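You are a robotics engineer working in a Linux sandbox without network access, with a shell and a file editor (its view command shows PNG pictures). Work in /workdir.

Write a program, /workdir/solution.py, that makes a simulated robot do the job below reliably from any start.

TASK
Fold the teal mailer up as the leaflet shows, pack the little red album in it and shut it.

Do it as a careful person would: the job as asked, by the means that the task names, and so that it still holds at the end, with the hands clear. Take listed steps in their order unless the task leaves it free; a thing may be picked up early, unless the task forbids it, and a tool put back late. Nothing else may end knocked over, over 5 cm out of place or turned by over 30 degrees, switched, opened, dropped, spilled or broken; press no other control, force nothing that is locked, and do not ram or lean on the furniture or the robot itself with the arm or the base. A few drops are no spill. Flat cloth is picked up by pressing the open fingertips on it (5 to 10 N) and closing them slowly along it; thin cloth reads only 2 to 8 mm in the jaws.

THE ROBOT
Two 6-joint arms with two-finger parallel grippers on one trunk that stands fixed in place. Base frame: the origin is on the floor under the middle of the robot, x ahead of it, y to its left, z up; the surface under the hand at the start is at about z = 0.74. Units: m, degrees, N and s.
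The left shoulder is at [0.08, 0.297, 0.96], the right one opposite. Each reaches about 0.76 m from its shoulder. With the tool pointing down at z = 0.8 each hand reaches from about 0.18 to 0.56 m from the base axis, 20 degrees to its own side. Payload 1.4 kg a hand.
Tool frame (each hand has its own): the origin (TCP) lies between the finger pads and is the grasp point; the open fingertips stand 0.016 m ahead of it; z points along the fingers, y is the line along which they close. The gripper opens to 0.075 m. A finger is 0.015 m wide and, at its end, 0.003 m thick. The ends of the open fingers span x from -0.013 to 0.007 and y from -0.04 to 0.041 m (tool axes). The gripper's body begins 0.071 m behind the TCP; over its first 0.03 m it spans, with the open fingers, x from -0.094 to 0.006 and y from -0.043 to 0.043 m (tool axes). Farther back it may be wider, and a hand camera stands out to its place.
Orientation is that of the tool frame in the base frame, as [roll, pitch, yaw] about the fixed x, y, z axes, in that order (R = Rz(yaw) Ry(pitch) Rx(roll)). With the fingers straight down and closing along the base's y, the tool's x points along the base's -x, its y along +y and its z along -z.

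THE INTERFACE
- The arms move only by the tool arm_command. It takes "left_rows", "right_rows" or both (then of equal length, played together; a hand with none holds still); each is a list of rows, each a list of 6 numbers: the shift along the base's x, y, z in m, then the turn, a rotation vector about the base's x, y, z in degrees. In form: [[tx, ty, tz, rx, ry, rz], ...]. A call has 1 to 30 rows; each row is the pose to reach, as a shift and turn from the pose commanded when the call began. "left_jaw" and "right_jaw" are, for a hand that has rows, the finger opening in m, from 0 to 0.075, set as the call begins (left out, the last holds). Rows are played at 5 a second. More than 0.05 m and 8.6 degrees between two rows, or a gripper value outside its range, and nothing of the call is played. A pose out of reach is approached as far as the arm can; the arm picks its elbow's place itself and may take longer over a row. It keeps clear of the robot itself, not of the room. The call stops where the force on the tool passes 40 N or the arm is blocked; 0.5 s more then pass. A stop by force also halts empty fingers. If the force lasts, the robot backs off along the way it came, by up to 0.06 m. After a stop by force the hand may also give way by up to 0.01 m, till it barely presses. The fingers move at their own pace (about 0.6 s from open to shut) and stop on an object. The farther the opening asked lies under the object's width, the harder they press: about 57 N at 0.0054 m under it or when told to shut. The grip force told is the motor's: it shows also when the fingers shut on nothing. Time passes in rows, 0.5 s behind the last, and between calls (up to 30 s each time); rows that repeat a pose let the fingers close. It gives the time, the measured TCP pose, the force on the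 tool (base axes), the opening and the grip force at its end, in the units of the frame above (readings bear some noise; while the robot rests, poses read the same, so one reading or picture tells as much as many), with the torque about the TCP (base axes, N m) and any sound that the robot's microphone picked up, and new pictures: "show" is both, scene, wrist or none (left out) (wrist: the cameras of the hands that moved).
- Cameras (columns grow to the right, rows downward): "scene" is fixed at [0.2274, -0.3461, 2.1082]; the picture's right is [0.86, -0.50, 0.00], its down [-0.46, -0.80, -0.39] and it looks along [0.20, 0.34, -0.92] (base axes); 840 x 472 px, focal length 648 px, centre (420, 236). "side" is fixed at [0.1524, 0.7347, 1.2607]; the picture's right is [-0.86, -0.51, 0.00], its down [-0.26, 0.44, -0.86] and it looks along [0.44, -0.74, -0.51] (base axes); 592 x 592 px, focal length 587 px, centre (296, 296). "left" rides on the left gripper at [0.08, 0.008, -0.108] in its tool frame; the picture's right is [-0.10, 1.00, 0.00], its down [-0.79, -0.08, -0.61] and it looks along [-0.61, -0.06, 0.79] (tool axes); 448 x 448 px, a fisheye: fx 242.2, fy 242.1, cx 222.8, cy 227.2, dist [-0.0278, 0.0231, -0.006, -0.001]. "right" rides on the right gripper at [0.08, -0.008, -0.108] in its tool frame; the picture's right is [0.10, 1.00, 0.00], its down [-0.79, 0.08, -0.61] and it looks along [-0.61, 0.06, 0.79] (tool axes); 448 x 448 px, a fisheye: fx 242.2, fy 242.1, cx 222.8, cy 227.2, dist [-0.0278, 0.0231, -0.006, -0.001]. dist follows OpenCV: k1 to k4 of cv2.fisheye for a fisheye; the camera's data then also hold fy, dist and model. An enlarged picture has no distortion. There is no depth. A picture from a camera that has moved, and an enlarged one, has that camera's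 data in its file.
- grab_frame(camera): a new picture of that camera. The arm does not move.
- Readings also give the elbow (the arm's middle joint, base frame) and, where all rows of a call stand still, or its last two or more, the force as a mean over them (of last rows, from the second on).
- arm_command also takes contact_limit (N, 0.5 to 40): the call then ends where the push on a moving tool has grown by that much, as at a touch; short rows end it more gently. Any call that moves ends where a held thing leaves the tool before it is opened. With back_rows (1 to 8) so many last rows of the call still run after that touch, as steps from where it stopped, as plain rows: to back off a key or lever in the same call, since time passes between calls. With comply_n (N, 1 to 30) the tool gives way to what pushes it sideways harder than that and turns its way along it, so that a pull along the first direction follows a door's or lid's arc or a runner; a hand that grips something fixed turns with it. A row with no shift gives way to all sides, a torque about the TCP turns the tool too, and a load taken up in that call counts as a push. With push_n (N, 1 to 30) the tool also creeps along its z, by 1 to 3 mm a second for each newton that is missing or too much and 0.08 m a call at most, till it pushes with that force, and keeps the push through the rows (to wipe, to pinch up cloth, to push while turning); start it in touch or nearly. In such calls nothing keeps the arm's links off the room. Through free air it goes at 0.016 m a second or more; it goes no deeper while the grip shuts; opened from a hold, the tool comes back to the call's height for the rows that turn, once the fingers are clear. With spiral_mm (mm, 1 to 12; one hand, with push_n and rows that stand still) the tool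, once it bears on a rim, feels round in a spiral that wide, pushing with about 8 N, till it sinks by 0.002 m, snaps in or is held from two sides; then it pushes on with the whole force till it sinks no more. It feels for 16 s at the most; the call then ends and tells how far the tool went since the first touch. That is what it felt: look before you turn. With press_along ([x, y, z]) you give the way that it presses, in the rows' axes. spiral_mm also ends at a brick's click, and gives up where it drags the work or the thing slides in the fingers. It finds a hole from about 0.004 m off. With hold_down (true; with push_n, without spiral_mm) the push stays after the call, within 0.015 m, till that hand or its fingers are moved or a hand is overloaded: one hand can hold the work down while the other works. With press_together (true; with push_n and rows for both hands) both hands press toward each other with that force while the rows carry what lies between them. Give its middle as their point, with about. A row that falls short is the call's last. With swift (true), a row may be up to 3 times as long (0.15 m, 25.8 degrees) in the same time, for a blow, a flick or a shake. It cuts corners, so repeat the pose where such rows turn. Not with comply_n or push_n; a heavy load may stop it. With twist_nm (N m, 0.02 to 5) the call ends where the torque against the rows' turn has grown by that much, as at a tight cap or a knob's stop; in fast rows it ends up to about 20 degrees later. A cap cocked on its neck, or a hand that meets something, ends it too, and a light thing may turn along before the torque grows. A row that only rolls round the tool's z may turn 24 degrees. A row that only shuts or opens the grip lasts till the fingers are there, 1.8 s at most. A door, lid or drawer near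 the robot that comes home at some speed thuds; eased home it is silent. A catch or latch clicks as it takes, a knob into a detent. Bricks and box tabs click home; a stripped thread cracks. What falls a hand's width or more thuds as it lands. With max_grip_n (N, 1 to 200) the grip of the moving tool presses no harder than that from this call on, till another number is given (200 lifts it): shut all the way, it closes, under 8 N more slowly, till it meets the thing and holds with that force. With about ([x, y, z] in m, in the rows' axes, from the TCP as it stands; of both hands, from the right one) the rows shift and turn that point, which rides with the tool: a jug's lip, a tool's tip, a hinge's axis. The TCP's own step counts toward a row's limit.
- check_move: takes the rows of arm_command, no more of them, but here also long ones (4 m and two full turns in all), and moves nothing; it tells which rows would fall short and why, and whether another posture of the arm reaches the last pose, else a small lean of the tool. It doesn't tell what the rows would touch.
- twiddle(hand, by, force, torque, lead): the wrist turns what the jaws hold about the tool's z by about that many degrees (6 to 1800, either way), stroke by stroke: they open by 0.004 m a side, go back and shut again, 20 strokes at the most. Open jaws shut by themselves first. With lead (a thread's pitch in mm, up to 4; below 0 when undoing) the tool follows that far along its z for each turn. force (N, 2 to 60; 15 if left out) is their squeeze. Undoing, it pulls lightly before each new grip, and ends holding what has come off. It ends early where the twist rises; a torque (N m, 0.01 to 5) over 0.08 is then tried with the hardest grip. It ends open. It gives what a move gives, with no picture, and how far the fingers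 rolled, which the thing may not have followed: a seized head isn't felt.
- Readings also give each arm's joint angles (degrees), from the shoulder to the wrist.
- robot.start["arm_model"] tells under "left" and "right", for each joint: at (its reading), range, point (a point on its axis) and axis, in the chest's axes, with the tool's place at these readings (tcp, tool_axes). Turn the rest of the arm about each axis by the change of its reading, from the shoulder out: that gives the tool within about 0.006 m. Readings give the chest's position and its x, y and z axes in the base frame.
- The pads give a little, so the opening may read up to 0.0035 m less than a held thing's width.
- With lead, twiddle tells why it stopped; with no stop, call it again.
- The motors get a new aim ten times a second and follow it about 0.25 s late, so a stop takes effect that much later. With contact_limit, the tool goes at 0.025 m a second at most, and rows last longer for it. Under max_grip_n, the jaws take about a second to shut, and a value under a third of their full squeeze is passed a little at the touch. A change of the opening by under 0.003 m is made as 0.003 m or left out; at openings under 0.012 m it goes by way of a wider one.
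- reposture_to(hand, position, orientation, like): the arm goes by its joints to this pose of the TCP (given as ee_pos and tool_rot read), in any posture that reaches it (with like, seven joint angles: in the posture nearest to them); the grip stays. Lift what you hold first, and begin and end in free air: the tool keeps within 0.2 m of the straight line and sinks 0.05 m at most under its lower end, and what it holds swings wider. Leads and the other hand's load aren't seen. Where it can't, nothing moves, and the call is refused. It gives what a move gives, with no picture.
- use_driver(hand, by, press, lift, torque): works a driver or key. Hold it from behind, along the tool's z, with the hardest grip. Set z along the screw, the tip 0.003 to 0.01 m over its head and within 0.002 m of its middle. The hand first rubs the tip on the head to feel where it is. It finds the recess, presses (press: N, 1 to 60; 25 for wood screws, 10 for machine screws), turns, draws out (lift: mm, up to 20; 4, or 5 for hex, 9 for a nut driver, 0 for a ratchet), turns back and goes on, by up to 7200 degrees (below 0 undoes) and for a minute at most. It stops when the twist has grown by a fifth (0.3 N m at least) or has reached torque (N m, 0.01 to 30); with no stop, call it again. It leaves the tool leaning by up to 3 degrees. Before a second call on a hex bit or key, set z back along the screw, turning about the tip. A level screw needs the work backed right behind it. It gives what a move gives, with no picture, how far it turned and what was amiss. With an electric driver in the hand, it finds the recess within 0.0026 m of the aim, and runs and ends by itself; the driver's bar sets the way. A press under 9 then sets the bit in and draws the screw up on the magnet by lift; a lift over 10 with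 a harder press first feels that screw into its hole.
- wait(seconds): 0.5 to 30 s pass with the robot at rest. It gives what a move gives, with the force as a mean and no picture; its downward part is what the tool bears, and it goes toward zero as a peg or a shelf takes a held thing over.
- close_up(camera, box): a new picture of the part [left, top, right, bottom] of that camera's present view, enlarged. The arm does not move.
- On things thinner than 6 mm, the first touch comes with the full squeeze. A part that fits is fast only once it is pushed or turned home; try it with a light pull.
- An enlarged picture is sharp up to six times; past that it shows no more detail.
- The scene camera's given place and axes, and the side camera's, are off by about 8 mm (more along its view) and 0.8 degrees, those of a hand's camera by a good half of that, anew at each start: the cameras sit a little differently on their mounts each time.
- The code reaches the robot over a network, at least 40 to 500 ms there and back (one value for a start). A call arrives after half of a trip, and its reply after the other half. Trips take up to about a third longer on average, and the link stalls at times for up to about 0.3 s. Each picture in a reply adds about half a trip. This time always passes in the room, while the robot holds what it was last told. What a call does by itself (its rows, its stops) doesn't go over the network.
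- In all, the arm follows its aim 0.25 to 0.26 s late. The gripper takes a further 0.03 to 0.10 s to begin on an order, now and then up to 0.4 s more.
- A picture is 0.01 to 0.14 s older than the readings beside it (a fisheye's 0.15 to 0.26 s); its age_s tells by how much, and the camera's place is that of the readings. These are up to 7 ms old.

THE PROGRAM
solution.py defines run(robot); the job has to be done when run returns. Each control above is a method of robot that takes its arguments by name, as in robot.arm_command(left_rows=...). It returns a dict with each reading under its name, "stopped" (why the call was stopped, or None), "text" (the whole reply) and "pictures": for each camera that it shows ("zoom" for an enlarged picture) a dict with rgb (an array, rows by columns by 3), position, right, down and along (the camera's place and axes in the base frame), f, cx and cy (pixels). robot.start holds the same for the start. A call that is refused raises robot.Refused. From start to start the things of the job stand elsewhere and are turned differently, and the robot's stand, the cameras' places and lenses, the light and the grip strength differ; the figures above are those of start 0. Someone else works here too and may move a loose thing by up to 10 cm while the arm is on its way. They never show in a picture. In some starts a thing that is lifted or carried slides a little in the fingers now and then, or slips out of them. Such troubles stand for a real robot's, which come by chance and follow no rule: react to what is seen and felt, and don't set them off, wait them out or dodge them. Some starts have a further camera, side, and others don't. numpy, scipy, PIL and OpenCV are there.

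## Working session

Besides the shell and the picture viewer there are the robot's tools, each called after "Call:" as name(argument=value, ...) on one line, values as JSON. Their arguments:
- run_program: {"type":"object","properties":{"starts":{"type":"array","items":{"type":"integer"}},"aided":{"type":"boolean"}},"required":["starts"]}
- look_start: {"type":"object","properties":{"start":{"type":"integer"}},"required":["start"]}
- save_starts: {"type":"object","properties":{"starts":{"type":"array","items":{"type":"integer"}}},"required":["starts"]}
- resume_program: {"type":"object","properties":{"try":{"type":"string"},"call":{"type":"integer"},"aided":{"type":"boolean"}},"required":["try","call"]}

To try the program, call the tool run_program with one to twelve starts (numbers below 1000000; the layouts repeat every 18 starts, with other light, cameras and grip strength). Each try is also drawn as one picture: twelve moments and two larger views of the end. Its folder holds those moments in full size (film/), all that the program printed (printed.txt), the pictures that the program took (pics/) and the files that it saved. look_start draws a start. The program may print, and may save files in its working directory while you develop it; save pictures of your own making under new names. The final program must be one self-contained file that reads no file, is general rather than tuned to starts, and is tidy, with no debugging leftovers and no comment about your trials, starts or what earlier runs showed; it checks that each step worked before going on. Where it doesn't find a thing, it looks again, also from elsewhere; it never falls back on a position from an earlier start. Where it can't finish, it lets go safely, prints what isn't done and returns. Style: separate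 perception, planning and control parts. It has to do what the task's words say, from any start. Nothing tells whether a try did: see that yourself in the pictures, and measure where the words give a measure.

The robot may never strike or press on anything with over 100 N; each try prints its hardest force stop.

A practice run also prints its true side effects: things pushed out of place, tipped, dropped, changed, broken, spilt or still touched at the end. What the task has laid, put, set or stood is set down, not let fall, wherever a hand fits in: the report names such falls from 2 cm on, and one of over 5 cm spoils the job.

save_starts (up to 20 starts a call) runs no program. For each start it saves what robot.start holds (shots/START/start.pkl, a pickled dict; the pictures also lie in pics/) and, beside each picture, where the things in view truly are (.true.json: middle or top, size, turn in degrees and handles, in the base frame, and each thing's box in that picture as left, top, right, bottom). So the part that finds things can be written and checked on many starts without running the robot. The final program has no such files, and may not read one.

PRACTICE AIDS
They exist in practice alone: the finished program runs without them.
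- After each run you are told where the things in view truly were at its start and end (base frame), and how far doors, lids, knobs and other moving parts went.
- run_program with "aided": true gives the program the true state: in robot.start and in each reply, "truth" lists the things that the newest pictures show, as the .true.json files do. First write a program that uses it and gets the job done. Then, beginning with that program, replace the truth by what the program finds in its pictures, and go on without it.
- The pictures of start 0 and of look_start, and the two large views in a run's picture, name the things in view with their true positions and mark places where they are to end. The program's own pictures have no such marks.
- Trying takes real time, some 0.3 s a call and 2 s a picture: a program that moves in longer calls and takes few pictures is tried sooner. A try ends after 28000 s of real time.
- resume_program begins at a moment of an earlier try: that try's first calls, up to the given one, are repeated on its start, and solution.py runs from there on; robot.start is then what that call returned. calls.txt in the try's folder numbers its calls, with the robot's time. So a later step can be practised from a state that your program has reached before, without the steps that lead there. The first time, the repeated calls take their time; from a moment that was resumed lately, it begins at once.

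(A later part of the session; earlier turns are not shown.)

```bash
cd /workdir; wc -l src/*.py; cat src/i_shut.py
```

```text
   77 src/a_math.py
  146 src/b_mailer.py
  113 src/c_arm.py
  331 src/d_see.py
  157 src/e_plan.py
  185 src/f_control.py
  224 src/g_job.py
  334 src/h_fold.py
  320 src/i_shut.py
   61 src/j_run.py
 1948 total
from h_fold import *

ALBUM_PICKING = vec(500, -130, TABLE + ALBUM_SIZE[2])
WING_GRIPS = {hand: Pinch(f"{hand} wing", SIDE[hand] * 110, 192.3, -90 - 42 * SIDE[hand], SIDE[hand]) for hand in HANDS}
TUCK_GRIP = Pinch("tuck", 50, 256.7, -112, 1)
LID_CREASE = vec(0, 59, 54.8)
BACKSTOP_TIP = pad(27)
SHUTTING_PLACE = flat_mailer(420, 25, -48)


def set_mailer_aside(bench):
    goal = placed(bench.box, 390, 90, -89)
    if bench.grips or norm(bench.box.origin - goal.origin) > 25 or abs(bench.box["yaw"] - goal["yaw"]) > 8:
        hold_left_wall(bench)
        bench.carry(bench.toward(goal), pressing(2))
        bench.let_go("left", 30)
        bench.lift_off("left", 60)
        bench.rest("left")
        bench.look(x=8, y=8, yaw=4)


def album_grasp(album, box, height):
    """Jaws across the album's width, with the wrist on the side where it has more room."""
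    def pose(heading, z):
        R = tool(12, heading + 180, heading)
        return Pose(vec(*album.centre[:2], TABLE + z) - R @ TIP, R)

    def room(heading):
        low = pose(heading, 7)
        return min(freedom("right", low, 75), cKDTree(box.cloud()).query(hand_points(low, 75))[0].min())

    return pose(max((album.yaw + 90, album.yaw - 90), key=room), height)


def pick_album(bench):
    hands, hand = bench.hands, "right"
    bench.find_album([hand])
    for _ in range(4):
        slide_album(bench, ALBUM_PICKING)
        bench.travel(hand, album_grasp(bench.album, bench.box, 70), jaw=75, settle=True)
        album = bench.find_album([hand])
        above = album_grasp(album, bench.box, 35)
        if norm(above.p - hands[hand].aim.p) < 40 and norm(turn_of(above.R @ hands[hand].aim.R.T)) < 15:
            hands.go(hand, above)
            hands.settle(hand)
            hands.go(hand, album_grasp(album, bench.box, 7), step=10)
            hands.grip({hand: 0}, max_grip_n=30)
            say('album', hand)
            require(holds_album(bench), "the album was missed")
            return
    raise Setback("the album did not lie still")


def holds_album(bench):
    return bench.hands["right"].jaw == 0 and abs(bench.hands["right"].opening - ALBUM_SIZE[0]) < 5


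def place_album(bench):
    """The hand leans back from the upright lid, so the album is set down by its front edge first."""
    hands, hand = bench.hands, "right"
    x, y, height = bench.fingertip(hand)

    def holding(x, y, up, force=ZERO):
        return at(bench.box.level(), (x, y, height + up), turn(12 * EX) @ tool(12, 180, 0), force=force)

    lifted, turned = shifted(hands[hand].aim, 14 * EZ), holding(x, y, 18)
    hands.go(hand, [lifted, halfway(hand, lifted, turned), turned], swing=8)
    bench.confirm()
    hands.go(hand, [holding(205, 55, 18), holding(165, 5, 74), holding(5, 5, 74), holding(5, 5, 22)], step=25, hold=0)
    hands.go(hand, [holding(5, 5, 8), holding(5, 5, 8, -3 * EZ)], step=8)
    say('down', hand)
    require(holds_album(bench), "the album slipped out of the fingers")
    hands.go(hand, holding(5, 5, 7), 66, hold=3, max_grip_n=200)
    hands.go(hand, drawn_back(hands[hand].aim, 80), hold=0)


def album_is_packed(bench):
    """Look into the mailer from above."""
    bench.travel("right", at(bench.box.level(), (40, -20, 130), turn(12 * EX) @ tool(12, 180, 0)), jaw=66)
    box = bench.look(x=10, y=10, yaw=6)
    album = find_album([bench.eyes.wrist("right")], TABLE + CARD)
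    note('   album in box', album and (box.own(album.centre).round(), wrap(album.yaw - box["yaw"] - 90, 180)))
    return album is not None and (np.abs(box.own(album.centre)[:2]) < (35, 25)).all()


def pack_album(bench):
    """Carry the album over; if that fails with it still in the fingers, it is put back."""
    hands = bench.hands
    if bench.album is None and album_is_packed(bench):
        return
    pick_album(bench)
    grasp, bench.album = hands["right"].aim, None
    try:
        place_album(bench)
    except Setback:
        if holds_album(bench):
            pose = hands["right"].aim._replace(force=ZERO)
            height = (TABLE + 100 - pose.p[2]) * EZ if norm(pose.p - grasp.p) > 40 else ZERO
            start, above = shifted(pose, height), shifted(grasp, (pose.p[2] - grasp.p[2]) * EZ + height)
            hands.go("right", [start, halfway("right", start, above), above, grasp], step=15)
        raise
    require(album_is_packed(bench), "the album is not in the mailer")


def winged(box, angle, **angles):
    return box.but({"left wing": angle, "right wing": angle}, **angles)


def fold_wings(bench):
    """Take both wings, turn them in, and lower the lid until they stand between the side walls."""
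    hands = bench.hands
    for hand in HANDS:
        bench.travel(hand, drawn_back(WING_GRIPS[hand].pose(bench.box), 70), jaw=50)
    bench.confirm()
    hands.move({hand: WING_GRIPS[hand].pose(bench.box) for hand in HANDS}, step=15)
    hands.settle(*HANDS)
    bench.close_on(WING_GRIPS)
    bench.look()
    grips()
    bench.carry(bench.toward(winged(placed(bench.box, 462, 0, -90, back=89, lid=0), 0)), step=12)
    box = bench.look(x=8, y=8, yaw=4).level()
    grips()
    bench.carry([winged(box, wing, lid=lid) for wing, lid in ((20, 0), (40, 3), (60, 7), (80, 11), (90, 16))], swing=7)
    peek('twisted')
    bench.carry([winged(box, wing, lid=lid) for wing, lid in ((94, 23), (96, 31), (96, 38))], swing=4)
    peek('swung')
    bench.carry([winged(bench.box, 92)])
    bench.look(lid=6, z=3, pitch=4)
    grips()


def lower_lid(bench):
    """Change over to the tuck flap, and bend the lid down so that it stays half shut."""
    hands = bench.hands
    bench.release("right", 36)
    bench.look(lid=6, z=3, pitch=4, roll=3, yaw=4)
    bench.travel("right", drawn_back(TUCK_GRIP.pose(bench.box), 45), jaw=50, settle=True)
    bench.look()
    hands.go("right", TUCK_GRIP.pose(bench.box), step=12)
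    bench.close_on({"right": TUCK_GRIP})
    hands.go("right", TUCK_GRIP.pose(bench.box, -2.5 * EZ))
    bench.release("left", 36, 55)
    bench.travel("left", at(bench.box.level(), (-170, 30, 110), tool(42, -5, -165)))
    box = bench.look(x=8, y=8, yaw=4, lid=6, pitch=4).level()
    grips()
    with suppress(Halt):
        bench.carry([box.but(lid=lid, tuck=tuck) for lid, tuck in ((46, -3), (58, -15), (70, -15), (82, -20))], pressing(2.5), step=12, hold=15)
    peek('lid down')
    bench.carry([box.but(lid=62, tuck=-10)] + [placed(box, 462 - 42 * t, 25 * t, -90 + 42 * t, lid=52, tuck=-5) for t in (0.1, 0.4, 0.7, 1)], pressing(1))
    bench.release("right", 40, 50)
    bench.box = bench.box.but(lid=47, tuck=0)
    bench.look(x=10, y=10, yaw=6, lid=8, tuck=6)


def along(angle):
    """Direction of the lid, or of the tuck flap, turned forward from upright by the angle."""
    return vec(0, -sin(angle), cos(angle))


def tuck_point(lid, tuck, distance):
    return LID_CREASE + 114.4 * along(lid) + distance * along(lid + tuck)


def backstop(box, y=63, force=0):
    """One left fingertip behind the back wall, the other over its upper edge."""
    return at(box, (0, y, 46), tool(58, -55, -158), BACKSTOP_TIP, (0, -force, -0.2 * force))


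def ready_backstop(bench):
    box = bench.box.level()
    require(norm(box.origin - SHUTTING_PLACE.origin) < 80, "the mailer has slid too far from its place")
    if norm(bench.hands["left"].aim.p - backstop(box).p) > 25:
        bench.travel("left", shifted(backstop(box, 78), 8 * EZ), jaw=27, settle=True)
    return box


def push_against_backstop(bench, poses, jaws=(), share=0.65):
    """A halt lets both hands go slack, so the move is then taken up again."""
    box = bench.box.level()
    for way in (poses, poses[-1:], poses[-1:]):
        stops = [backstop(box, force=share * max(0, pose.force @ box.axes[:, 1])) for pose in way]
        with suppress(Halt):
            bench.hands.move({"right": way, "left": stops}, jaws, step=8)
            return


def guide(bench, stages, gain=0.7):
    """Take the right hand through poses and openings, allowing at each for its error and the mailer's give at the one before."""
    box, correction = bench.box.level(), ZERO
    for pose, opening in stages:
        push_against_backstop(bench, [shifted(pose, correction)], {"right": opening})
        error = (bench.hands["right"].pose.p - pose.p) @ box.axes - (bench.fingertip("left", BACKSTOP_TIP)[1] - 63) * EY
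        correction = np.clip(correction - gain * box.axes @ error, -20, 20)
        note('   want', error.round()); say('astride', 'right', pad(opening)); say('stop', 'left', BACKSTOP_TIP); peek('astride')


def on_lid(box, lid, push=0, off=0):
    inward = along(lid + 90)
    return at(box, LID_CREASE + 95 * along(lid) - (off + CARD / 2) * inward, turn(10 * EX) @ tool(0, 0, 0), force=push * inward)


def tuck_is_in(box):
    return box["lid"] > 66 and tuck_point(box["lid"], box["tuck"], 46.3)[1] > -60


def bend_tuck(bench):
    """Bend the tuck flap down over the front wall with the fingers' sloping edges."""
    hands, edge = bench.hands, vec(-20, 0, 0)

    def wedge(lid, tuck, slope, along_lid=0, across=0, off=0):
        point = tuck_point(lid, tuck, 46.3)
        force = along_lid * unit(LID_CREASE - point) + across * along(lid + tuck + 90)
        return at(bench.box.level(), point + off * along(90 - slope), tool(37 - slope, 90, -90), edge, force)

    lid, tuck = bench.box["lid"], bench.box["tuck"]
    if tuck > 66 or tuck > 20 and lid > 62:
        return
    ready_backstop(bench)
    bench.travel("right", wedge(lid, tuck, 40, off=22), jaw=20, settle=True)
    lid = bench.confirm()["lid"]
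    hands.go("left", backstop(bench.box.level()), step=10)
    hands["right"].contact = edge
    lowering = [(lid, tuck, 42), (lid + 5, tuck, 45, 2, 1), (max(lid + 5, 70), tuck, 48, 2.5, 2), (87, tuck, 48, 3.5, 3)]
    bending = [stage for stage in ((87, 20, 46, 4, 4.5), (86, 45, 35, 3, 5), (84, 62, 22, 2, 5.5), (83, 70, 15, 2, 6)) if stage[1] > tuck]
    push_against_backstop(bench, [wedge(*stage) for stage in lowering])
    push_against_backstop(bench, [wedge(*stage) for stage in bending])
    say('wedge', 'right', edge); say('stop', 'left', BACKSTOP_TIP); peek('wedge')
    push_against_backstop(bench, [wedge(84, 62, 20), wedge(84, 40, 25, off=15), wedge(74, 28, 30, off=25)])
    hands["right"].contact = TIP
    bench.box = bench.box.but(lid=72, tuck=30)
    bench.look(unless=[dict(lid=73, tuck=0), dict(lid=60, tuck=45)], x=8, y=8, yaw=6, lid=10, tuck=12)
    require(bench.box["tuck"] > 20, "the tuck flap's crease did not give")


def overfold_tuck(bench):
    """Push the tuck flap's edge round with a finger pad, then squeeze the fold between the jaws."""
    hands, box = bench.hands, bench.box.level()

    def on_edge(lid, tuck, lean, opening, push=0, off=0, depth=9):
        point = tuck_point(lid, tuck, 46.3)
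        return at(box, point - off * EY, turn(lean * EX) @ tool(0, 0, 0), pad(opening) - depth * EZ, push * unit(LID_CREASE - point))

    def astride(lid, tuck, lean, push, depth):
        opening = min(75, (46.3 * sin(tuck) + CARD + depth * sin(lid - lean)) / cos(lid - lean))
        pose = on_edge(lid, tuck, lean, opening, push, depth=depth)
        return pose._replace(force=pose.force - (tuck > 125) * EZ), opening

    if box["tuck"] > 68:
        return
    ready_backstop(bench)
    bench.travel("right", shifted(on_edge(box["lid"], box["tuck"], 17, 75, off=12), 25 * EZ), jaw=75, settle=True)
    box = bench.confirm().level()
    hands.go("left", backstop(box), step=10)
    lid, tuck = box["lid"], box["tuck"]
    hands.go("right", on_edge(lid, tuck, 17, 75, off=10), step=10)
    hands.settle("right")
    push_against_backstop(bench, [on_edge(lid, tuck, 17, 75, 2), on_edge(70, tuck + 12, 16, 75, 5)])
    say('astride', 'right', pad(75)); say('stop', 'left', BACKSTOP_TIP); peek('astride')
    for push in (6.5, 7.5, 8.5, 9.5, 10.5, 12):
        push_against_backstop(bench, [on_edge(70, 55, 18, 75, push)])
        note('   want', push); say('astride', 'right', pad(75)); say('stop', 'left', BACKSTOP_TIP); peek('astride')
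        if bench.fingertip("right", pad(75))[1] - bench.fingertip("left", BACKSTOP_TIP)[1] > -138:
            break
    push_against_backstop(bench, [on_edge(60, 100, 17, 70, 3)], {"right": 70})
    say('astride', 'right', pad(72)); say('stop', 'left', BACKSTOP_TIP); peek('astride')
    stages = ((57, 122, 21, 2.5, 9), (56, 140, 29, 1.5, 11), (56, 140, 29, 1.5, 11), (52, 112, 20, 0.5, 17))
    guide(bench, [astride(*stage) for stage in stages], 0.5)
    push_against_backstop(bench, [on_edge(51, 85, 20, 75, depth=16), on_edge(50, 72, 20, 75, off=6, depth=14)], {"right": 75})
    say('astride', 'right', pad(75)); say('stop', 'left', BACKSTOP_TIP); peek('astride')
    hands.go("right", on_edge(50, 72, 20, 75, off=10, depth=-20), step=10)
    bench.box = box.but(lid=50, tuck=76)
    bench.look(unless=[dict(lid=60, tuck=48), dict(lid=33, tuck=77), dict(lid=lid, tuck=tuck)], x=8, y=8, yaw=6, lid=8, tuck=12)
    require(bench.box["tuck"] > 62, "the tuck flap did not stay folded")


def enter_tuck(bench):
    """With one fingertip on the tuck flap and one on the lid, guide the flap in behind the front wall."""
    hands, box, lean = bench.hands, bench.box.level(), 26

    def on_flap(lid, tuck, opening, push=0, down=0, off=0, reach=33):
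        inward = along(lid + tuck + 90)
        point = tuck_point(lid, tuck, reach) - (off + CARD / 2) * inward
        return at(box, point, turn(lean * EX) @ tool(0, 0, 0), pad(opening), push * inward + down * along(lid + 90))

    def on_both(lid, tuck, opening, *forces):
        return on_flap(lid, tuck, opening, *forces, reach=opening * sin(lean + 90 - lid) / sin(tuck) - 2)

    if tuck_is_in(box):
        return
    ready_backstop(bench)
    bench.travel("right", shifted(on_flap(box["lid"], box["tuck"], 56, off=16), 20 * EZ), jaw=56, settle=True)
    box = bench.confirm().level()
    lid, tuck = box["lid"], box["tuck"]
    hands.move({"left": backstop(box), "right": on_flap(lid, tuck, 56, off=14)}, step=10)
    hands.settle("right")
    push_against_backstop(bench, [on_flap(lid, tuck, 46)], {"right": 46})
    push_against_backstop(bench, [on_flap(55, 95, 46, 2.3), on_flap(55, 112, 46, 3.2)])
    say('flap', 'right', pad(46)); say('stop', 'left', BACKSTOP_TIP); peek('astride')
    guide(bench, [(on_both(lid, tuck, 38, 2.2, 1.8), 38) for lid, tuck in ((58, 115), (63, 115), (68, 114), (73, 112), (77, 110), (78, 109))])
    back = bench.fingertip("right", pad(-38))
    push_against_backstop(bench, [at(box, back, turn(12 * EX) @ tool(0, 0, 0), pad(-58))], {"right": 58})
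    say('open', 'right', pad(58)); peek('open')
    hands.go("right", shifted(hands["right"].aim, 30 * EZ), step=12)
    bench.box = box.but(lid=73, tuck=100)
    bench.look(unless=[dict(lid=68, tuck=70), dict(lid=55, tuck=77)], x=8, y=8, yaw=6, lid=6, tuck=10)
    require(tuck_is_in(bench.box), "the tuck flap did not go in behind the front wall")


def press_lid(bench):
    hands, box = bench.hands, bench.box.level()
    bench.withdraw("left")
    bench.travel("right", on_lid(box, box["lid"], off=20), jaw=0, settle=True)
    box = bench.confirm().level()
    hands.go("right", [on_lid(box, box["lid"]), on_lid(box, max(80, box["lid"]), 3), on_lid(box, 90, 5), on_lid(box, 90, 7)], step=8, hold=10)
    say('press', 'right'); peek('press')
    bench.lift_off("right", 60)
    bench.box = box.but(lid=90, tuck=90)
    bench.rest(*HANDS)
    bench.look(unless=[dict(lid=73, tuck=100), dict(lid=68, tuck=70), dict(lid=80, tuck=50)], x=8, y=8, yaw=4, lid=6, tuck=6)
    require(bench.box["lid"] > 82 and bench.box["tuck"] > 80, "the lid did not stay shut")
```

```bash
cd /workdir; cat src/h_fold.py
```

```text
from g_job import *

FRONT_GRIP = Pinch("front", 46, -88, 123, -1)
WALL_GRIP = Pinch("left outer", -135, -8, 45, -1, 4.85)
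BACK_CREASE = vec(0, 59, CARD / 2)


def pressing(newtons):
    return lambda hand, state: -newtons * EZ


def placed(box, x, y, yaw, **angles):
    return box.level().but(x=x, y=y, yaw=yaw, **angles)


def raised(box, angle, **angles):
    """The base raised about its back crease."""
    return box.tipped(BACK_CREASE, pitch=-angle).but(**angles)


def flap_height(box):
    return box.spot("left inner", -204.5, 0)[2]


def pry_up_flap(bench, push):
    """Lift the end of the left flap by the friction of a finger pad, while the other hand holds the base down."""
    hands, opening = bench.hands, 40
    bench.travel("left", at(bench.box, (-216, 0, 30), tool(12, 0, -90), pad(opening)), jaw=opening, settle=True)
    bench.confirm()
    bench.hold_down("right", vec(-30, 0, CARD), tool(40, 190, 280), 13)
    box = bench.look().level()

    def finger(x, z, inward=0, down=0):
        return at(box, (x, 0, z), tool(12, 0, -90), pad(opening), (inward, 0, -down))

    hands["left"].contact = pad(opening)
    hands.go("left", finger(-216, 15))
    hands.settle("left")
    hands.go("left", [finger(-214, 0), finger(-214, 0, 0, 9)], step=10)
    z = bench.fingertip("left", pad(opening))[2]
    hands.go("left", finger(-204, z, push, 9), step=4)
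    hands.go("left", [finger(-204, z, push, 1), finger(-204, z + 4, push)], rows=11)
    x = bench.fingertip("left", pad(opening))[0]
    hands.go("left", [finger(x + 58 * (1 - cos(a)), z + 60 * sin(a), push * cos(a), push * sin(a)) for a in (15, 30, 45, 55, 65)],
             step=4, hold=6)
    hands.go("left", [finger(x + 33, z + 58), finger(x + 20, z + 66), finger(-235, 60)], step=10)
    hands["left"].contact = TIP
    bench.box = box.but({"left top": 15})


def pinch_flap(bench):
    """Get a finger under the left flap and take it by its faces."""
    hands = bench.hands
    for push in (6, 6, 7, 7, 8, 8):
        if flap_height(bench.box) < 14:
            pry_up_flap(bench, push)
            hands.go("left", at(bench.box, (-230, 0, 40), tool(52, 0, -90), pad(40)), swing=8)
            bench.look(left_top=12)
            note('   flap', flap_height(bench.box))
    require(flap_height(bench.box) >= 14, "the side flap did not come up")
    box, R = bench.box.level(), tool(52, 0, -90)
    hands.go("left", [at(box, (x, 0, z), R, pad(40)) for x, z in ((-222, 25), (-214, 5), (-200, 5), (-178, 6))], step=10)
    hands.go("left", at(box, (-173, 0, 18), R, pad(3)), 0, rows=3, hold=4)
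    require(hands["left"].opening > 1.2, "the side flap was missed")


def take_front_wall(bench):
    """Lift the blank by its left flap, so that the right hand can take the front wall in the air."""
    hands = bench.hands
    pinch_flap(bench)
    box = bench.box.level()
    bench.lift_off("right", 30)
    R = turn(40 * EX) @ tool(35, 180, 0)
    grasp = drawn_back(at(box, (35, -78, 72), R), 7)
    hands.go("right", [at(box, (120, -60, 110), tool(40, 150, 0)), drawn_back(grasp, 50)], 70)
    hands.go("left", at(box, (-172, 0, 96), turn(-20 * EX) @ tool(55, 0, -90)), step=12)
    bench.box = box.but(z=TABLE + 45, pitch=-12, roll=8, lid=3, back=5)
    bench.look(x=10, y=10, z=15, yaw=5, pitch=8, roll=8, left_top=10, left_outer=10, back=8, lid=8, right_outer=8)
    hands.go("right", grasp, step=12)
    bench.close_on({"right": FRONT_GRIP})
    bench.release("left", 40)
    bench.box = box.but(front=55)
    bench.carry([bench.box], pressing(2))
    bench.look(x=12, y=12, yaw=6, left_top=8, front=6)
    grips()


def hold_front_wall(bench):
    """Take the front wall again if the right hand has lost it."""
    if "right" in bench.grips:
        return

    def grasp(back):
        box = bench.box.level()
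        steep = FRONT_GRIP.pose(box.but(front=max(70, box["front"])))
        return above_table(drawn_back(FRONT_GRIP.pose(box), back)._replace(R=steep.R), 50)

    bench.travel("right", grasp(55), jaw=50, settle=True)
    bench.confirm()
    bench.hands.go("right", grasp(0), step=10)
    bench.close_on({"right": FRONT_GRIP})
    bench.carry([bench.box.level().but(front=max(60, bench.box["front"]))], pressing(2))
    bench.look(x=10, y=10, yaw=6, front=6)


def crease_back_wall(bench):
    """Raise the base against the back wall that is held down, so that the lid stands off the table afterwards."""
    box = placed(bench.box, 372, 40, -85)
    bench.carry([box, raised(box, 25, front=28, back=25)])
    bench.look(x=8, y=8, z=5, yaw=4, pitch=6, back=6)
    flat = bench.box.tipped(BACK_CREASE, pitch=0, roll=0).level().but(back=0)
    R = flat.axes @ tool(30, -35, 175)
    bench.hold_down("left", bench.box.own(flat.origin + flat.axes @ vec(-75, 88, CARD)), bench.box.axes.T @ R, 13)
    bench.carry([raised(flat, angle, front=front, back=angle) for angle, front in ((50, 28), (70, 25), (78, 22))], hold=20)
    bench.carry([raised(flat, angle, front=front, back=angle) for angle, front in ((60, 25), (42, 28))], hold=0)
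    bench.lift_off("left", 80)
    bench.carry([raised(flat, angle, front=front, back=35) for angle, front in ((20, 35), (0, 50))])
    bench.rest("left")
    bench.look(x=8, y=8, yaw=4, back=12, lid=4)
    require(bench.box["back"] > 20, "the back wall's crease did not give")


def fold_front_wall(bench):
    bench.carry([bench.box.level().but(front=75), placed(bench.box, 360, 50, -100, front=90)], pressing(2))
    box = bench.look(x=8, y=8, yaw=4, front=5).level()
    bench.hold_down("left", vec(-65, 10, CARD), tool(35, 0, -90), 12)
    bench.carry([box.but(front=angle) for angle in (110, 128, 142)], pressing(2))
    bench.hands.wait(15)
    bench.carry([box.but(front=angle) for angle in (130, 105, 78)], hold=0)
    bench.lift_off("left", 80)
    bench.carry(bench.toward(placed(bench.box, 350, 30, -55, front=76)))
    bench.look(x=10, y=10, yaw=5, pitch=3, back=8, front=5)
    grips()


def fold_back_wall(bench):
    """Take the lid by its left wing and bend the back wall far over, raising the base to meet it."""
    hands, grip = bench.hands, Pinch("left wing", -103, 181, -35, -1)
    bench.travel("left", drawn_back(grip.pose(bench.box), 60), jaw=70)
    bench.look(back=4, lid=4)
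    hands.go("left", grip.pose(bench.box), step=12)
    hands.settle("left")
    bench.close_on({"left": grip})
    bench.look(back=4, lid=4)
    grips()
    box = placed(bench.box, 350, 30, -80, front=76, back=90, lid=0).but({"left wing": 0})

    def forces(hand, state):
        share = state["pitch"] / -43
        if hand == "right":
            return share * vec(0, 3.5, 3.3)
        return turn(state["back"] * EX) @ vec(0, -3, np.interp(state["back"], (40, 90, 158), (0, 1.2, 5.5)))

    over = [raised(box, 43 * t, front=76 - 38 * t, back=90 + 68 * t, lid=-4 * t) for t in (0.25, 0.5, 0.75, 1)]
    bench.carry(bench.toward(box) + over, forces)
    say('over','left'); say('over','right'); peek('back over')
    hands.wait(20)
    bench.carry([raised(box, 43 * t, front=80 - 42 * t, back=94 + 62 * t) for t in (0.75, 0.5, 0.25, 0)])
    bench.release("left", 70)
    bench.box = bench.box.but(back=85)
    bench.carry([placed(bench.box, 370, 30, -92, front=82)], pressing(5))
    bench.look(x=8, y=8, yaw=4, back=10, lid=6, front=5)
    require(bench.box["back"] > 65, "the back wall did not stay up")


def fold_ear(bench, hand, wall, end):
    """Push an ear round, well past square, with the closed fingertips."""
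    hands, ear, k, s = bench.hands, f"{hand} {wall} ear", SIDE[hand], 1 if wall == "back" else -1
    box = bench.box
    if box[ear] > 65:
        return

    def finger(angle, radius=38, up=0, push=0):
        round_by = 0.3 * np.clip(angle, 0, 140)
        R = hand_tool(hand, 50, 180 - round_by, 270 - round_by) if wall == "back" else hand_tool(hand, 50, 180, 0)
        point = box.but({ear: angle}).spot(ear, k * (90 + radius), s * 84)
        return at(box, point + up * EZ, R, force=push * vec(-k * sin(angle), -s * cos(angle), 0))

    bench.travel(hand, finger(-25, 80, 30), jaw=0, settle=True)
    box = bench.look()
    hands.go(hand, [finger(-25, 72, 5), finger(-30, 47)], hold=0)
    hands.go(hand, [finger(angle, push=1.5 * angle / end) for angle in np.linspace(0, end, 8)], step=12)
    hands.wait(10)
    hands.go(hand, [finger(100), finger(65), finger(50, 60, 10), finger(40, 90, 40)], step=15)
    bench.box = box.but({ear: 75})
    bench.look(**{ear: 20, "back": 10})
    require(bench.box[ear] > 55, f"the {ear} did not stay in")


def fold_left_ears(bench):
    fold_ear(bench, "left", "front", 128)
    fold_ear(bench, "left", "back", 148)


def right_back_wall(bench, hand):
    """Push the sagging lid upright from behind its wing."""
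    for attempt in range(3):
        if bench.box["back"] > 78:
            return
        box, k, R = bench.box, SIDE[hand], hand_tool(hand, 55, 180, 270)
        _, y, z = box.spot(f"{hand} wing", k * 108, 170)
        bench.travel(hand, at(box, (k * 165, y + 30, z - 10), R), jaw=0)
        bench.hands.go(hand, at(box, (k * 106, y + 30, z - 10), R), hold=0)
        bench.hands.go(hand, at(box, (k * 106, 54 - 6 * attempt, 108), R, force=-EY), step=10, hold=10)
        peek('nudged')
        bench.hands.go(hand, [at(box, (k * x, 110, 105), R) for x in (106, 170)], step=12)
        bench.box = box.but(back=78)
        bench.look(back=12)


def over_side(hand, box, out, z, lean, opening=0, force=(0, 0), y=-12):
    """Jaws across a side wall; out and z place the end of the inner finger."""
    k, R = SIDE[hand], turn(20 * EX) @ hand_tool(hand, lean, 180, -90)
    return at(box, (k * out, y, z), R, pad(-np.sign(k * R[0, 1]) * opening), (k * force[0], 0, force[1]))


def side_creases(hand):
    return [f"{hand} {name}" for name in ("outer", "top", "inner", "front ear", "back ear")]


def raise_side_wall(bench, hand):
    """Tip the mailer so that the side flap leaves the table, get the fingers under it, and stand it up."""
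    hands, k = bench.hands, SIDE[hand]
    outer, top, inner, *ears = side_creases(hand)
    box = bench.box.level()

    def raising(*angles):
        return [over_side(hand, box, 93 + 85 * cos(a), 1.5 + 85 * sin(a), 50) for a in angles]

    bench.travel(hand, over_side(hand, box, 232, 45, 50), jaw=0)
    bench.carry([box.tipped(vec(-k * 93, 0, 0), roll=-k * 9)])
    hands.go(hand, [over_side(hand, box, 230, 10, 50), over_side(hand, box, 172, 14, 50)] + raising(20), step=12, hold=0)
    bench.carry([box.but(front=88)], pressing(4), hold=0)
    hands.go(hand, raising(35), step=12)
    bench.box = bench.box.but({outer: 23, top: box[top] + 12, inner: 6})
    box = bench.look(**{outer: 10, top: 10}).level()
    require(box[outer] > 12, "the finger did not get under the side flap")
    hands.go(hand, raising(55, 75, 88), step=12)
    bench.box = box.but({outer: 76, **dict.fromkeys(ears, 88)})
    box = bench.look(**{outer: 8, top: 8}).level()
    for out, z, opening in ((92, 82, 30), (90, 84, 52)):
        hands.go(hand, over_side(hand, box, out, z, 45, opening), opening, rows=2)


def raise_creased_wall(bench, hand):
    """Stand up a wall that was rolled before and has sprung open."""
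    bench.travel(hand, over_side(hand, bench.box.level(), 112, 112, 55, 70), jaw=70, settle=True)
    box = bench.confirm().level()
    bench.hands.go(hand, over_side(hand, box, 85, 95, 55, 70), step=8)


def roll_inner_wall(bench, hand):
    """Roll the inner wall down over the ears, squeeze it against them and draw it down until its tabs click."""
    hands, box = bench.hands, bench.box.level()

    def finger(*place, **more):
        return over_side(hand, box, *place, **more)

    hands.go(hand, [finger(64, 79, 42, 52, (-1, -1)), finger(52, 56, 25, 52, (-1, -2))], 52, step=8)
    peek('over')
    hands.go(hand, finger(55, 38, 15, 45, (0, -2)), 45, step=8)
    peek('mid')
    hands.go(hand, [finger(55, 20, 0, 42, (0, -1)), finger(55, 15, -3, 42)], 42, step=8, hold=3)
    say('down', hand); peek('down')
    hands.heard = ""
    hands.go(hand, finger(88, 17, -3), 0, rows=3, hold=6)
    say('squeeze', hand); peek('squeeze')
    for grip, push in ((15, 14), (22, 20), (30, 27)):
        if "click" not in hands.heard:
            with suppress(Halt):
                hands.go(hand, finger(90, 16, -13, force=(0, -push)), 0, swing=4, hold=4, max_grip_n=grip)
            say('lever', hand); peek('lever')
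    if "click" in hands.heard:
        bench.box = box.but(dict.fromkeys(side_creases(hand), 90), front=89, back=88)
        bench.locked.update(side_creases(hand))
    else:
        bench.box = box.but(zip(side_creases(hand), (52, 37, 65)))
    hands.go(hand, finger(90, 17, -6), hold=0)
    hands.go(hand, finger(90, 18, -3), 35, hold=3, max_grip_n=200)
    hands.go(hand, finger(90, 72, 0), hold=0)
    require(f"{hand} outer" in bench.locked, f"the {hand} wall's tabs did not click home")


def seat_side_wall(bench, hand):
    """Press the inner edge of the wall's top down with the fingertips."""
    hands = bench.hands
    hands.grip({hand: 0})
    box = bench.look().level()
    for out in (83, 86, 89):
        hands.go(hand, over_side(hand, box, out, 65, 0), hold=1)
        hands.settle(hand)
        hands.go(hand, [over_side(hand, box, out, 57, 0, force=(0, -push)) for push in (0, 12)], step=8)
        say('seat', hand); peek('seat')
        hands.go(hand, over_side(hand, box, out, 57, 0), hold=0)
    bench.lift_off(hand, 20)
    bench.look()


def fold_side_wall(bench, hand):
    if f"{hand} outer" not in bench.locked:
        right_back_wall(bench, hand)
        (raise_side_wall if bench.box[f"{hand} inner"] < 35 else raise_creased_wall)(bench, hand)
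        mark('raise')
        roll_inner_wall(bench, hand)
        seat_side_wall(bench, hand)


def fold_left_wall(bench):
    fold_side_wall(bench, "left")


def hold_left_wall(bench):
    """Hand the mailer over to the left hand, unless that holds it already."""
    if "left" in bench.grips:
        return
    if "right" in bench.grips:
        bench.carry([placed(bench.box, 390, 30, -85)], pressing(2))
    bench.travel("left", shifted(WALL_GRIP.pose(bench.box), 50 * EZ), jaw=40, settle=True)
    bench.hands.go("left", WALL_GRIP.pose(bench.confirm()), step=12)
    bench.close_on({"left": WALL_GRIP}, (6, 12))
    if "right" in bench.grips:
        bench.release("right", 30, 65)
    bench.carry(bench.toward(placed(bench.box, 390, 30, -85)), pressing(2))
    bench.carry([bench.box], pressing(8))
    bench.look(x=8, y=8, yaw=4)


def fold_right_ears(bench):
    fold_ear(bench, "right", "front", 122)
    fold_ear(bench, "right", "back", 135)


def fold_right_wall(bench):
    fold_side_wall(bench, "right")
```

```bash
cd /workdir; cat src/g_job.py src/j_run.py
```

```text
from f_control import *

WORK_PLACE = flat_mailer(380, 70, -80)
ALBUM_PARKING = vec(600, -185, TABLE + ALBUM_SIZE[2])


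class Bench:
    """What is known of the things on the table, and the moves that all steps share."""

    def __init__(self, robot):
        self.hands = Hands(robot)
        self.eyes = Eyes(robot, self.hands)
        self.box, self.album = None, None
        self.grips, self.locked = {}, set()

    def things(self):
        points = [np.full((1, 3), 1e4)]
        if self.box is not None:
            points.append(self.box.cloud())
        if self.album is not None:
            corners = album_corners(self.album)
            points += [np.linspace(a, b, 8) for a in corners[:4] for b in corners[:4]]
        return np.vstack(points)

    def travel(self, hand, goal, jaw=None, settle=False):
        """Through free air, round the things and the other hand."""
        arm, other = self.hands[hand], self.hands[OTHER[hand]]
        obstacle = np.vstack([hand_points(other.pose, other.opening), wrist_points(other.hand, other.pose)])
        for room in (25, 45, 70):
            with suppress(Halt):
                way, _ = plan_way(hand, arm.aim, goal, max(arm.jaw, jaw or 0), self.things(), obstacle, room)
                self.hands.go(hand, way, jaw, step=35, swing=8)
                if settle:
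                    self.hands.settle(hand)
                return
        raise Setback(f"the {hand} hand found no way")

    def rest(self, *hands):
        for hand in hands:
            if norm(self.hands[hand].aim.p - rest_pose(hand).p) > 20:
                self.travel(hand, rest_pose(hand))

    def find_flat(self, hands=()):
        """Search the whole table for the flat mailer, with the hands' cameras too if the fixed ones don't show it."""
        views = [self.eyes.enlarged(camera, vec((150, -250, TABLE), (150, 450, TABLE), (750, 450, TABLE), (750, -250, TABLE)))
                 for camera in self.eyes.fixed] + [self.eyes.wrist(hand) for hand in hands]
        box, share = find_flat_mailer(views)
        if share < 0.55 and not hands:
            for hand in HANDS:
                self.travel(hand, reach_out(hand, vec(330, -150 * SIDE[hand], TABLE + 230), 5))
            return self.find_flat(HANDS)
        require(share > 0.5, "the flat mailer was not found")
        self.box = fit_edges(views, box, dict(x=30, y=30, yaw=10), (8, 0.8), (20, 12, 8, 5, 3)).box

    def look(self, hands=HANDS, unless=(), **spread):
        """Update the mailer's state; spread names what is less certain than usual, unless lists other angles that it may have."""
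        usual = dict(x=5, y=5, z=0.7, yaw=2, pitch=0.7, roll=0.7, **{name: 2.5 for name in HINGES if name not in self.locked})
        spread = {**usual, **{name.replace("_", " "): sigma for name, sigma in spread.items()}}
        guesses = [self.box.but(angles) for angles in ({}, *unless)]
        views = self.eyes.views(self.box, hands)
        fit = best_fit(views, [fit_mailer(views, guess, spread) for guess in guesses])
        if fit.agreeing < 150 or bare_share(views, fit.box) > 0.22:
            seen(views, fit, spread)
            views = self.eyes.views(self.box, hands, 160)
            guesses += [relocate(views, guess) for guess in guesses]
            fit = best_fit(views, [fit_mailer(views, guess, {**spread, "x": 10, "y": 10, "yaw": 6}) for guess in guesses])
        seen(views, fit, spread)
        require(fit.agreeing > 40, "the mailer was not seen")
        self.box = fit.box
        self.grips = {hand: grip.as_held(self.box, self.hands[hand].pose) for hand, grip in self.grips.items()}
        return self.box

    def confirm(self):
        """Look again after the hands have travelled to the loose mailer."""
        before, box = self.box, self.look(x=10, y=10, yaw=6)
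        require(norm(box.origin - before.origin) < 15 and abs(box["yaw"] - before["yaw"]) < 8, "the mailer was moved")
        return box

    def fingertip(self, hand, tip=TIP):
        """Where it is, in the mailer's frame."""
        pose = self.hands[hand].pose
        return self.box.own(pose.p + pose.R @ tip)

    def close_on(self, grips, thickness=(1.2, 4.0), **options):
        self.hands.grip(dict.fromkeys(grips, 0), **options)
        for hand, grip in grips.items():
            require(thickness[0] < self.hands[hand].opening < thickness[1], f"the {hand} hand missed the {grip.panel} panel")
            self.grips[hand] = grip

    def let_go(self, hand, opening):
        self.grips.pop(hand, None)
        self.hands.go(hand, self.hands[hand].aim._replace(force=ZERO), opening, hold=4, max_grip_n=200)

    def release(self, hand, opening, distance=60):
        self.let_go(hand, opening)
        self.hands.go(hand, drawn_back(self.hands[hand].aim, distance), step=15, hold=0)

    def withdraw(self, hand):
        """From wherever the hand is to its resting place."""
        arm = self.hands[hand]
        arm.contact = TIP
        if norm(arm.aim.p - rest_pose(hand).p) > 20:
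            with suppress(Halt):
                self.release(hand, min(75, arm.opening + 20) if arm.opening > 1.2 else 0, 50)
            self.rest(hand)
        self.grips.pop(hand, None)

    def carry(self, states, forces=lambda hand, state: ZERO, step=14, **options):
        """Take the mailer through the states with the hands that hold it."""
        self.hands.move({hand: [above_table(grip.pose(state, forces(hand, state)), 3) for state in states]
                         for hand, grip in self.grips.items()}, step=step, **options)
        self.box = states[-1]
        for hand in self.grips:
            require(self.hands[hand].opening > 1.2, f"the card slipped out of the {hand} hand")

    def toward(self, goal, count=None):
        count = count or int(max(abs(goal[name] - self.box[name]) for name in goal if name not in "xyz") / 12) + 1
        return [self.box.toward(goal, share) for share in np.arange(1, count + 1) / count]

    def hold_down(self, hand, point, R, force):
        self.travel(hand, at(self.box, point + 40 * EZ, R), jaw=0)
        self.hands.go(hand, [at(self.box, point, R), at(self.box, point, R, force=-force * EZ)], step=12)

    def lift_off(self, hand, height=45):
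        pose = self.hands[hand].aim._replace(force=ZERO)
        self.hands.go(hand, [pose, shifted(pose, height * EZ)], step=15, hold=0)

    def find_album(self, hands=()):
        place = vec((300, -350, TABLE), (300, 100, TABLE), (850, 100, TABLE), (850, -350, TABLE))
        if self.album is not None:
            place = self.album.centre + 110 * np.array([EX, EY, -EX, -EY])
        album = find_album([self.eyes.enlarged("scene", place)] + [self.eyes.wrist(hand) for hand in hands])
        for point in (vec(480, -200, TABLE + 200), vec(480, -50, TABLE + 200), vec(380, -150, TABLE + 200)):
            if album is None:
                self.travel("right", reach_out("right", point, 20))
                album = find_album([self.eyes.snap("scene"), self.eyes.wrist("right")])
        require(album is not None, "the album was not found")
        self.album = album
        return album


def calibrate(bench):
    """Learn the errors of arms and cameras by looking at the flat mailer from many sides."""
    hands, eyes = bench.hands, bench.eyes
    bench.rest(*HANDS)
    bench.find_flat()
    box, random, sightings = bench.box, np.random.default_rng(1), {hand: [] for hand in HANDS}
    eyes.align("scene", box)
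    for hand in HANDS:
        arm, poses = hands[hand], survey_poses(hand, box, random)
        waiting = [next(poses) for _ in range(13)]
        while waiting:
            nearest = min(range(len(waiting)), key=lambda i: norm(joints(hand, waiting[i]) - joints(hand, arm.aim)))
            bench.travel(hand, waiting.pop(nearest), jaw=75)
            view = eyes.snap(hand)
            nominal = view.position, view.axes
            view.position, view.axes = arm.errors.true_camera(*nominal, arm.reading, arm.travel)
            if found := sight_camera(view, box):
                sightings[hand].append(Sighting(arm.reading, arm.travel, nominal, *found))
        require(len(sightings[hand]) >= 8, f"the {hand} hand's camera did not see the mailer")
        bench.rest(hand)
    after = fit_edges([eyes.enlarged("scene", box.cloud())], box, dict(x=30, y=30, yaw=10))
    require(after.agreeing > 100 and norm(after.box.origin - box.origin) < 3, "the mailer was moved")
    errors, bench.box, misfit = solve_arm_errors(sightings, box)
    require(misfit < 1.5, "the pictures of the mailer disagree")
    for hand in HANDS:
        hands[hand].errors = errors[hand]
        hands[hand].aim = hands[hand].pose
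    for camera in list(eyes.fixed):
        if not eyes.align(camera, bench.box) and camera != "scene":
            del eyes.fixed[camera]


def slide_album(bench, goal):
    """Put the closed fingertips on the album and draw it along the table."""
    hands, hand = bench.hands, "right"
    for _ in range(4):
        top = bench.album.centre + EZ * ALBUM_SIZE[2] / 2
        if norm(top - goal) < 25:
            return
        inward = unit((SHOULDER[hand] - top) * [1, 1, 0]) * (12 if norm(top - SHOULDER[hand]) > 650 else 0)
        lean = least_lean(hand, [top + inward + 40 * EZ, top + inward, goal])
        bench.travel(hand, reach_out(hand, top + inward + 40 * EZ, lean), jaw=75, settle=True)
        if norm(bench.find_album([hand]).centre + EZ * ALBUM_SIZE[2] / 2 - top) > 20:
            continue
        start, end, press = top + inward, goal + inward, -6 * EZ
        hands.grip({hand: 0})
        hands.go(hand, [reach_out(hand, start, lean), reach_out(hand, start, lean, press)], step=10)
        way = [reach_out(hand, point, lean, press + 2.5 * unit(end - start)) for point in np.linspace(start, end, 6)[1:]]
        hands.go(hand, way + [reach_out(hand, end, lean), reach_out(hand, end + 60 * EZ, lean)], step=12)
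        hands.grip({hand: 75})
        bench.album = bench.album._replace(centre=goal - EZ * ALBUM_SIZE[2] / 2)
        bench.find_album([hand])
    raise Setback("the album could not be slid")


def lay_out(bench):
    """Make room, and draw the flat mailer to where both hands can work on it."""
    hands = bench.hands
    for _ in range(4):
        bench.rest(*HANDS)
        bench.find_flat()
        box = bench.look((), z=0.01, pitch=0.01, roll=0.01, left_top=8).level()
        spots, states = drag_plan(box, WORK_PLACE)
        swept = np.vstack([state.cloud() for state in states + [flat_mailer(350, 30, -55), flat_mailer(360, 50, -100)]])
        album = bench.find_album()
        if album.centre[0] < 560 or cKDTree(swept).query(album.centre)[0] < 70:
            slide_album(bench, ALBUM_PARKING)
        if norm(box.origin - WORK_PLACE.origin) < 20 and abs(box["yaw"] - WORK_PLACE["yaw"]) < 6:
            return

        def touch(hand, state, up=0, force=ZERO):
            return reach_out(hand, state.origin + state.axes @ spots[hand][0] + up * EZ, spots[hand][1], force)

        for hand in HANDS:
            bench.travel(hand, touch(hand, box, 35), jaw=0)
        if norm(bench.look(x=20, y=20, yaw=6).origin - box.origin) > 8:
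            continue
        hands.move({hand: [touch(hand, box), touch(hand, box, force=-8 * EZ)] for hand in HANDS}, step=12)
        hands.move({hand: [touch(hand, b, force=5.5 * unit((touch(hand, b).p - touch(hand, a).p) * [1, 1, 0]) - 8 * EZ)
                           for a, b in zip(states, states[1:])] for hand in HANDS}, step=10)
        bench.box = WORK_PLACE
        hands.move({hand: [touch(hand, WORK_PLACE, force=-4 * EZ), touch(hand, WORK_PLACE, 60)] for hand in HANDS}, step=12)
    raise Setback("the mailer could not be drawn to the work place")
from i_shut import *

STAGES = [
    ("measure the arms", calibrate),
    ("lay the blank out", lay_out, take_front_wall),
    ("crease the back wall", hold_front_wall, crease_back_wall),
    ("fold the front wall", hold_front_wall, fold_front_wall),
    ("fold the back wall", hold_front_wall, fold_back_wall),
    ("fold the left side", hold_front_wall, fold_left_ears, fold_left_wall),
    ("change hands", hold_left_wall),
    ("fold the right side", hold_left_wall, fold_right_ears, fold_right_wall),
    ("pack the album", set_mailer_aside, pack_album),
    ("fold the lid's wings in", fold_wings, lower_lid),
    ("tuck the lid in", bend_tuck, overfold_tuck, enter_tuck, press_lid),
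]
ATTEMPTS = 4


def recover(bench, before, holders):
    """Take the hands away, but for one that held the mailer before and still does, and see how things stand."""
    for hand in HANDS:
        if hand not in holders or hand not in bench.grips or bench.hands[hand].opening < 1.2:
            bench.withdraw(hand)
    if before is None:
        return
    expected = bench.box
    if bench.grips:
        bench.carry([before.level()], pressing(2))
    bench.box = bench.box.level().but({name: expected[name] for name in HINGES})
    loose = [name for name in HINGES if name not in bench.locked]
    bench.look(unless=[{name: before[name] for name in loose}], x=20, y=20, yaw=10, **dict.fromkeys(loose, 10))


def carry_out(bench, steps):
    before, holders = bench.box, set(bench.grips)
    for attempt in range(ATTEMPTS):
        try:
            if attempt:
                recover(bench, before, holders)
                mark('recover')
            for step in steps:
                step(bench)
                mark(step.__name__)
            return
        except Setback as setback:
            note('SETBACK', step.__name__, setback)
            if attempt == ATTEMPTS - 1:
                raise


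def run(robot):
    bench = Bench(robot)
    for index, (_, *steps) in enumerate(STAGES):
        try:
            carry_out(bench, steps)
        except Setback as setback:
            print(f"Not done, because {setback}:", "; ".join(goal for goal, *_ in STAGES[index:]))
            break
    for hand in HANDS:
        with suppress(Setback):
            bench.withdraw(hand)
```

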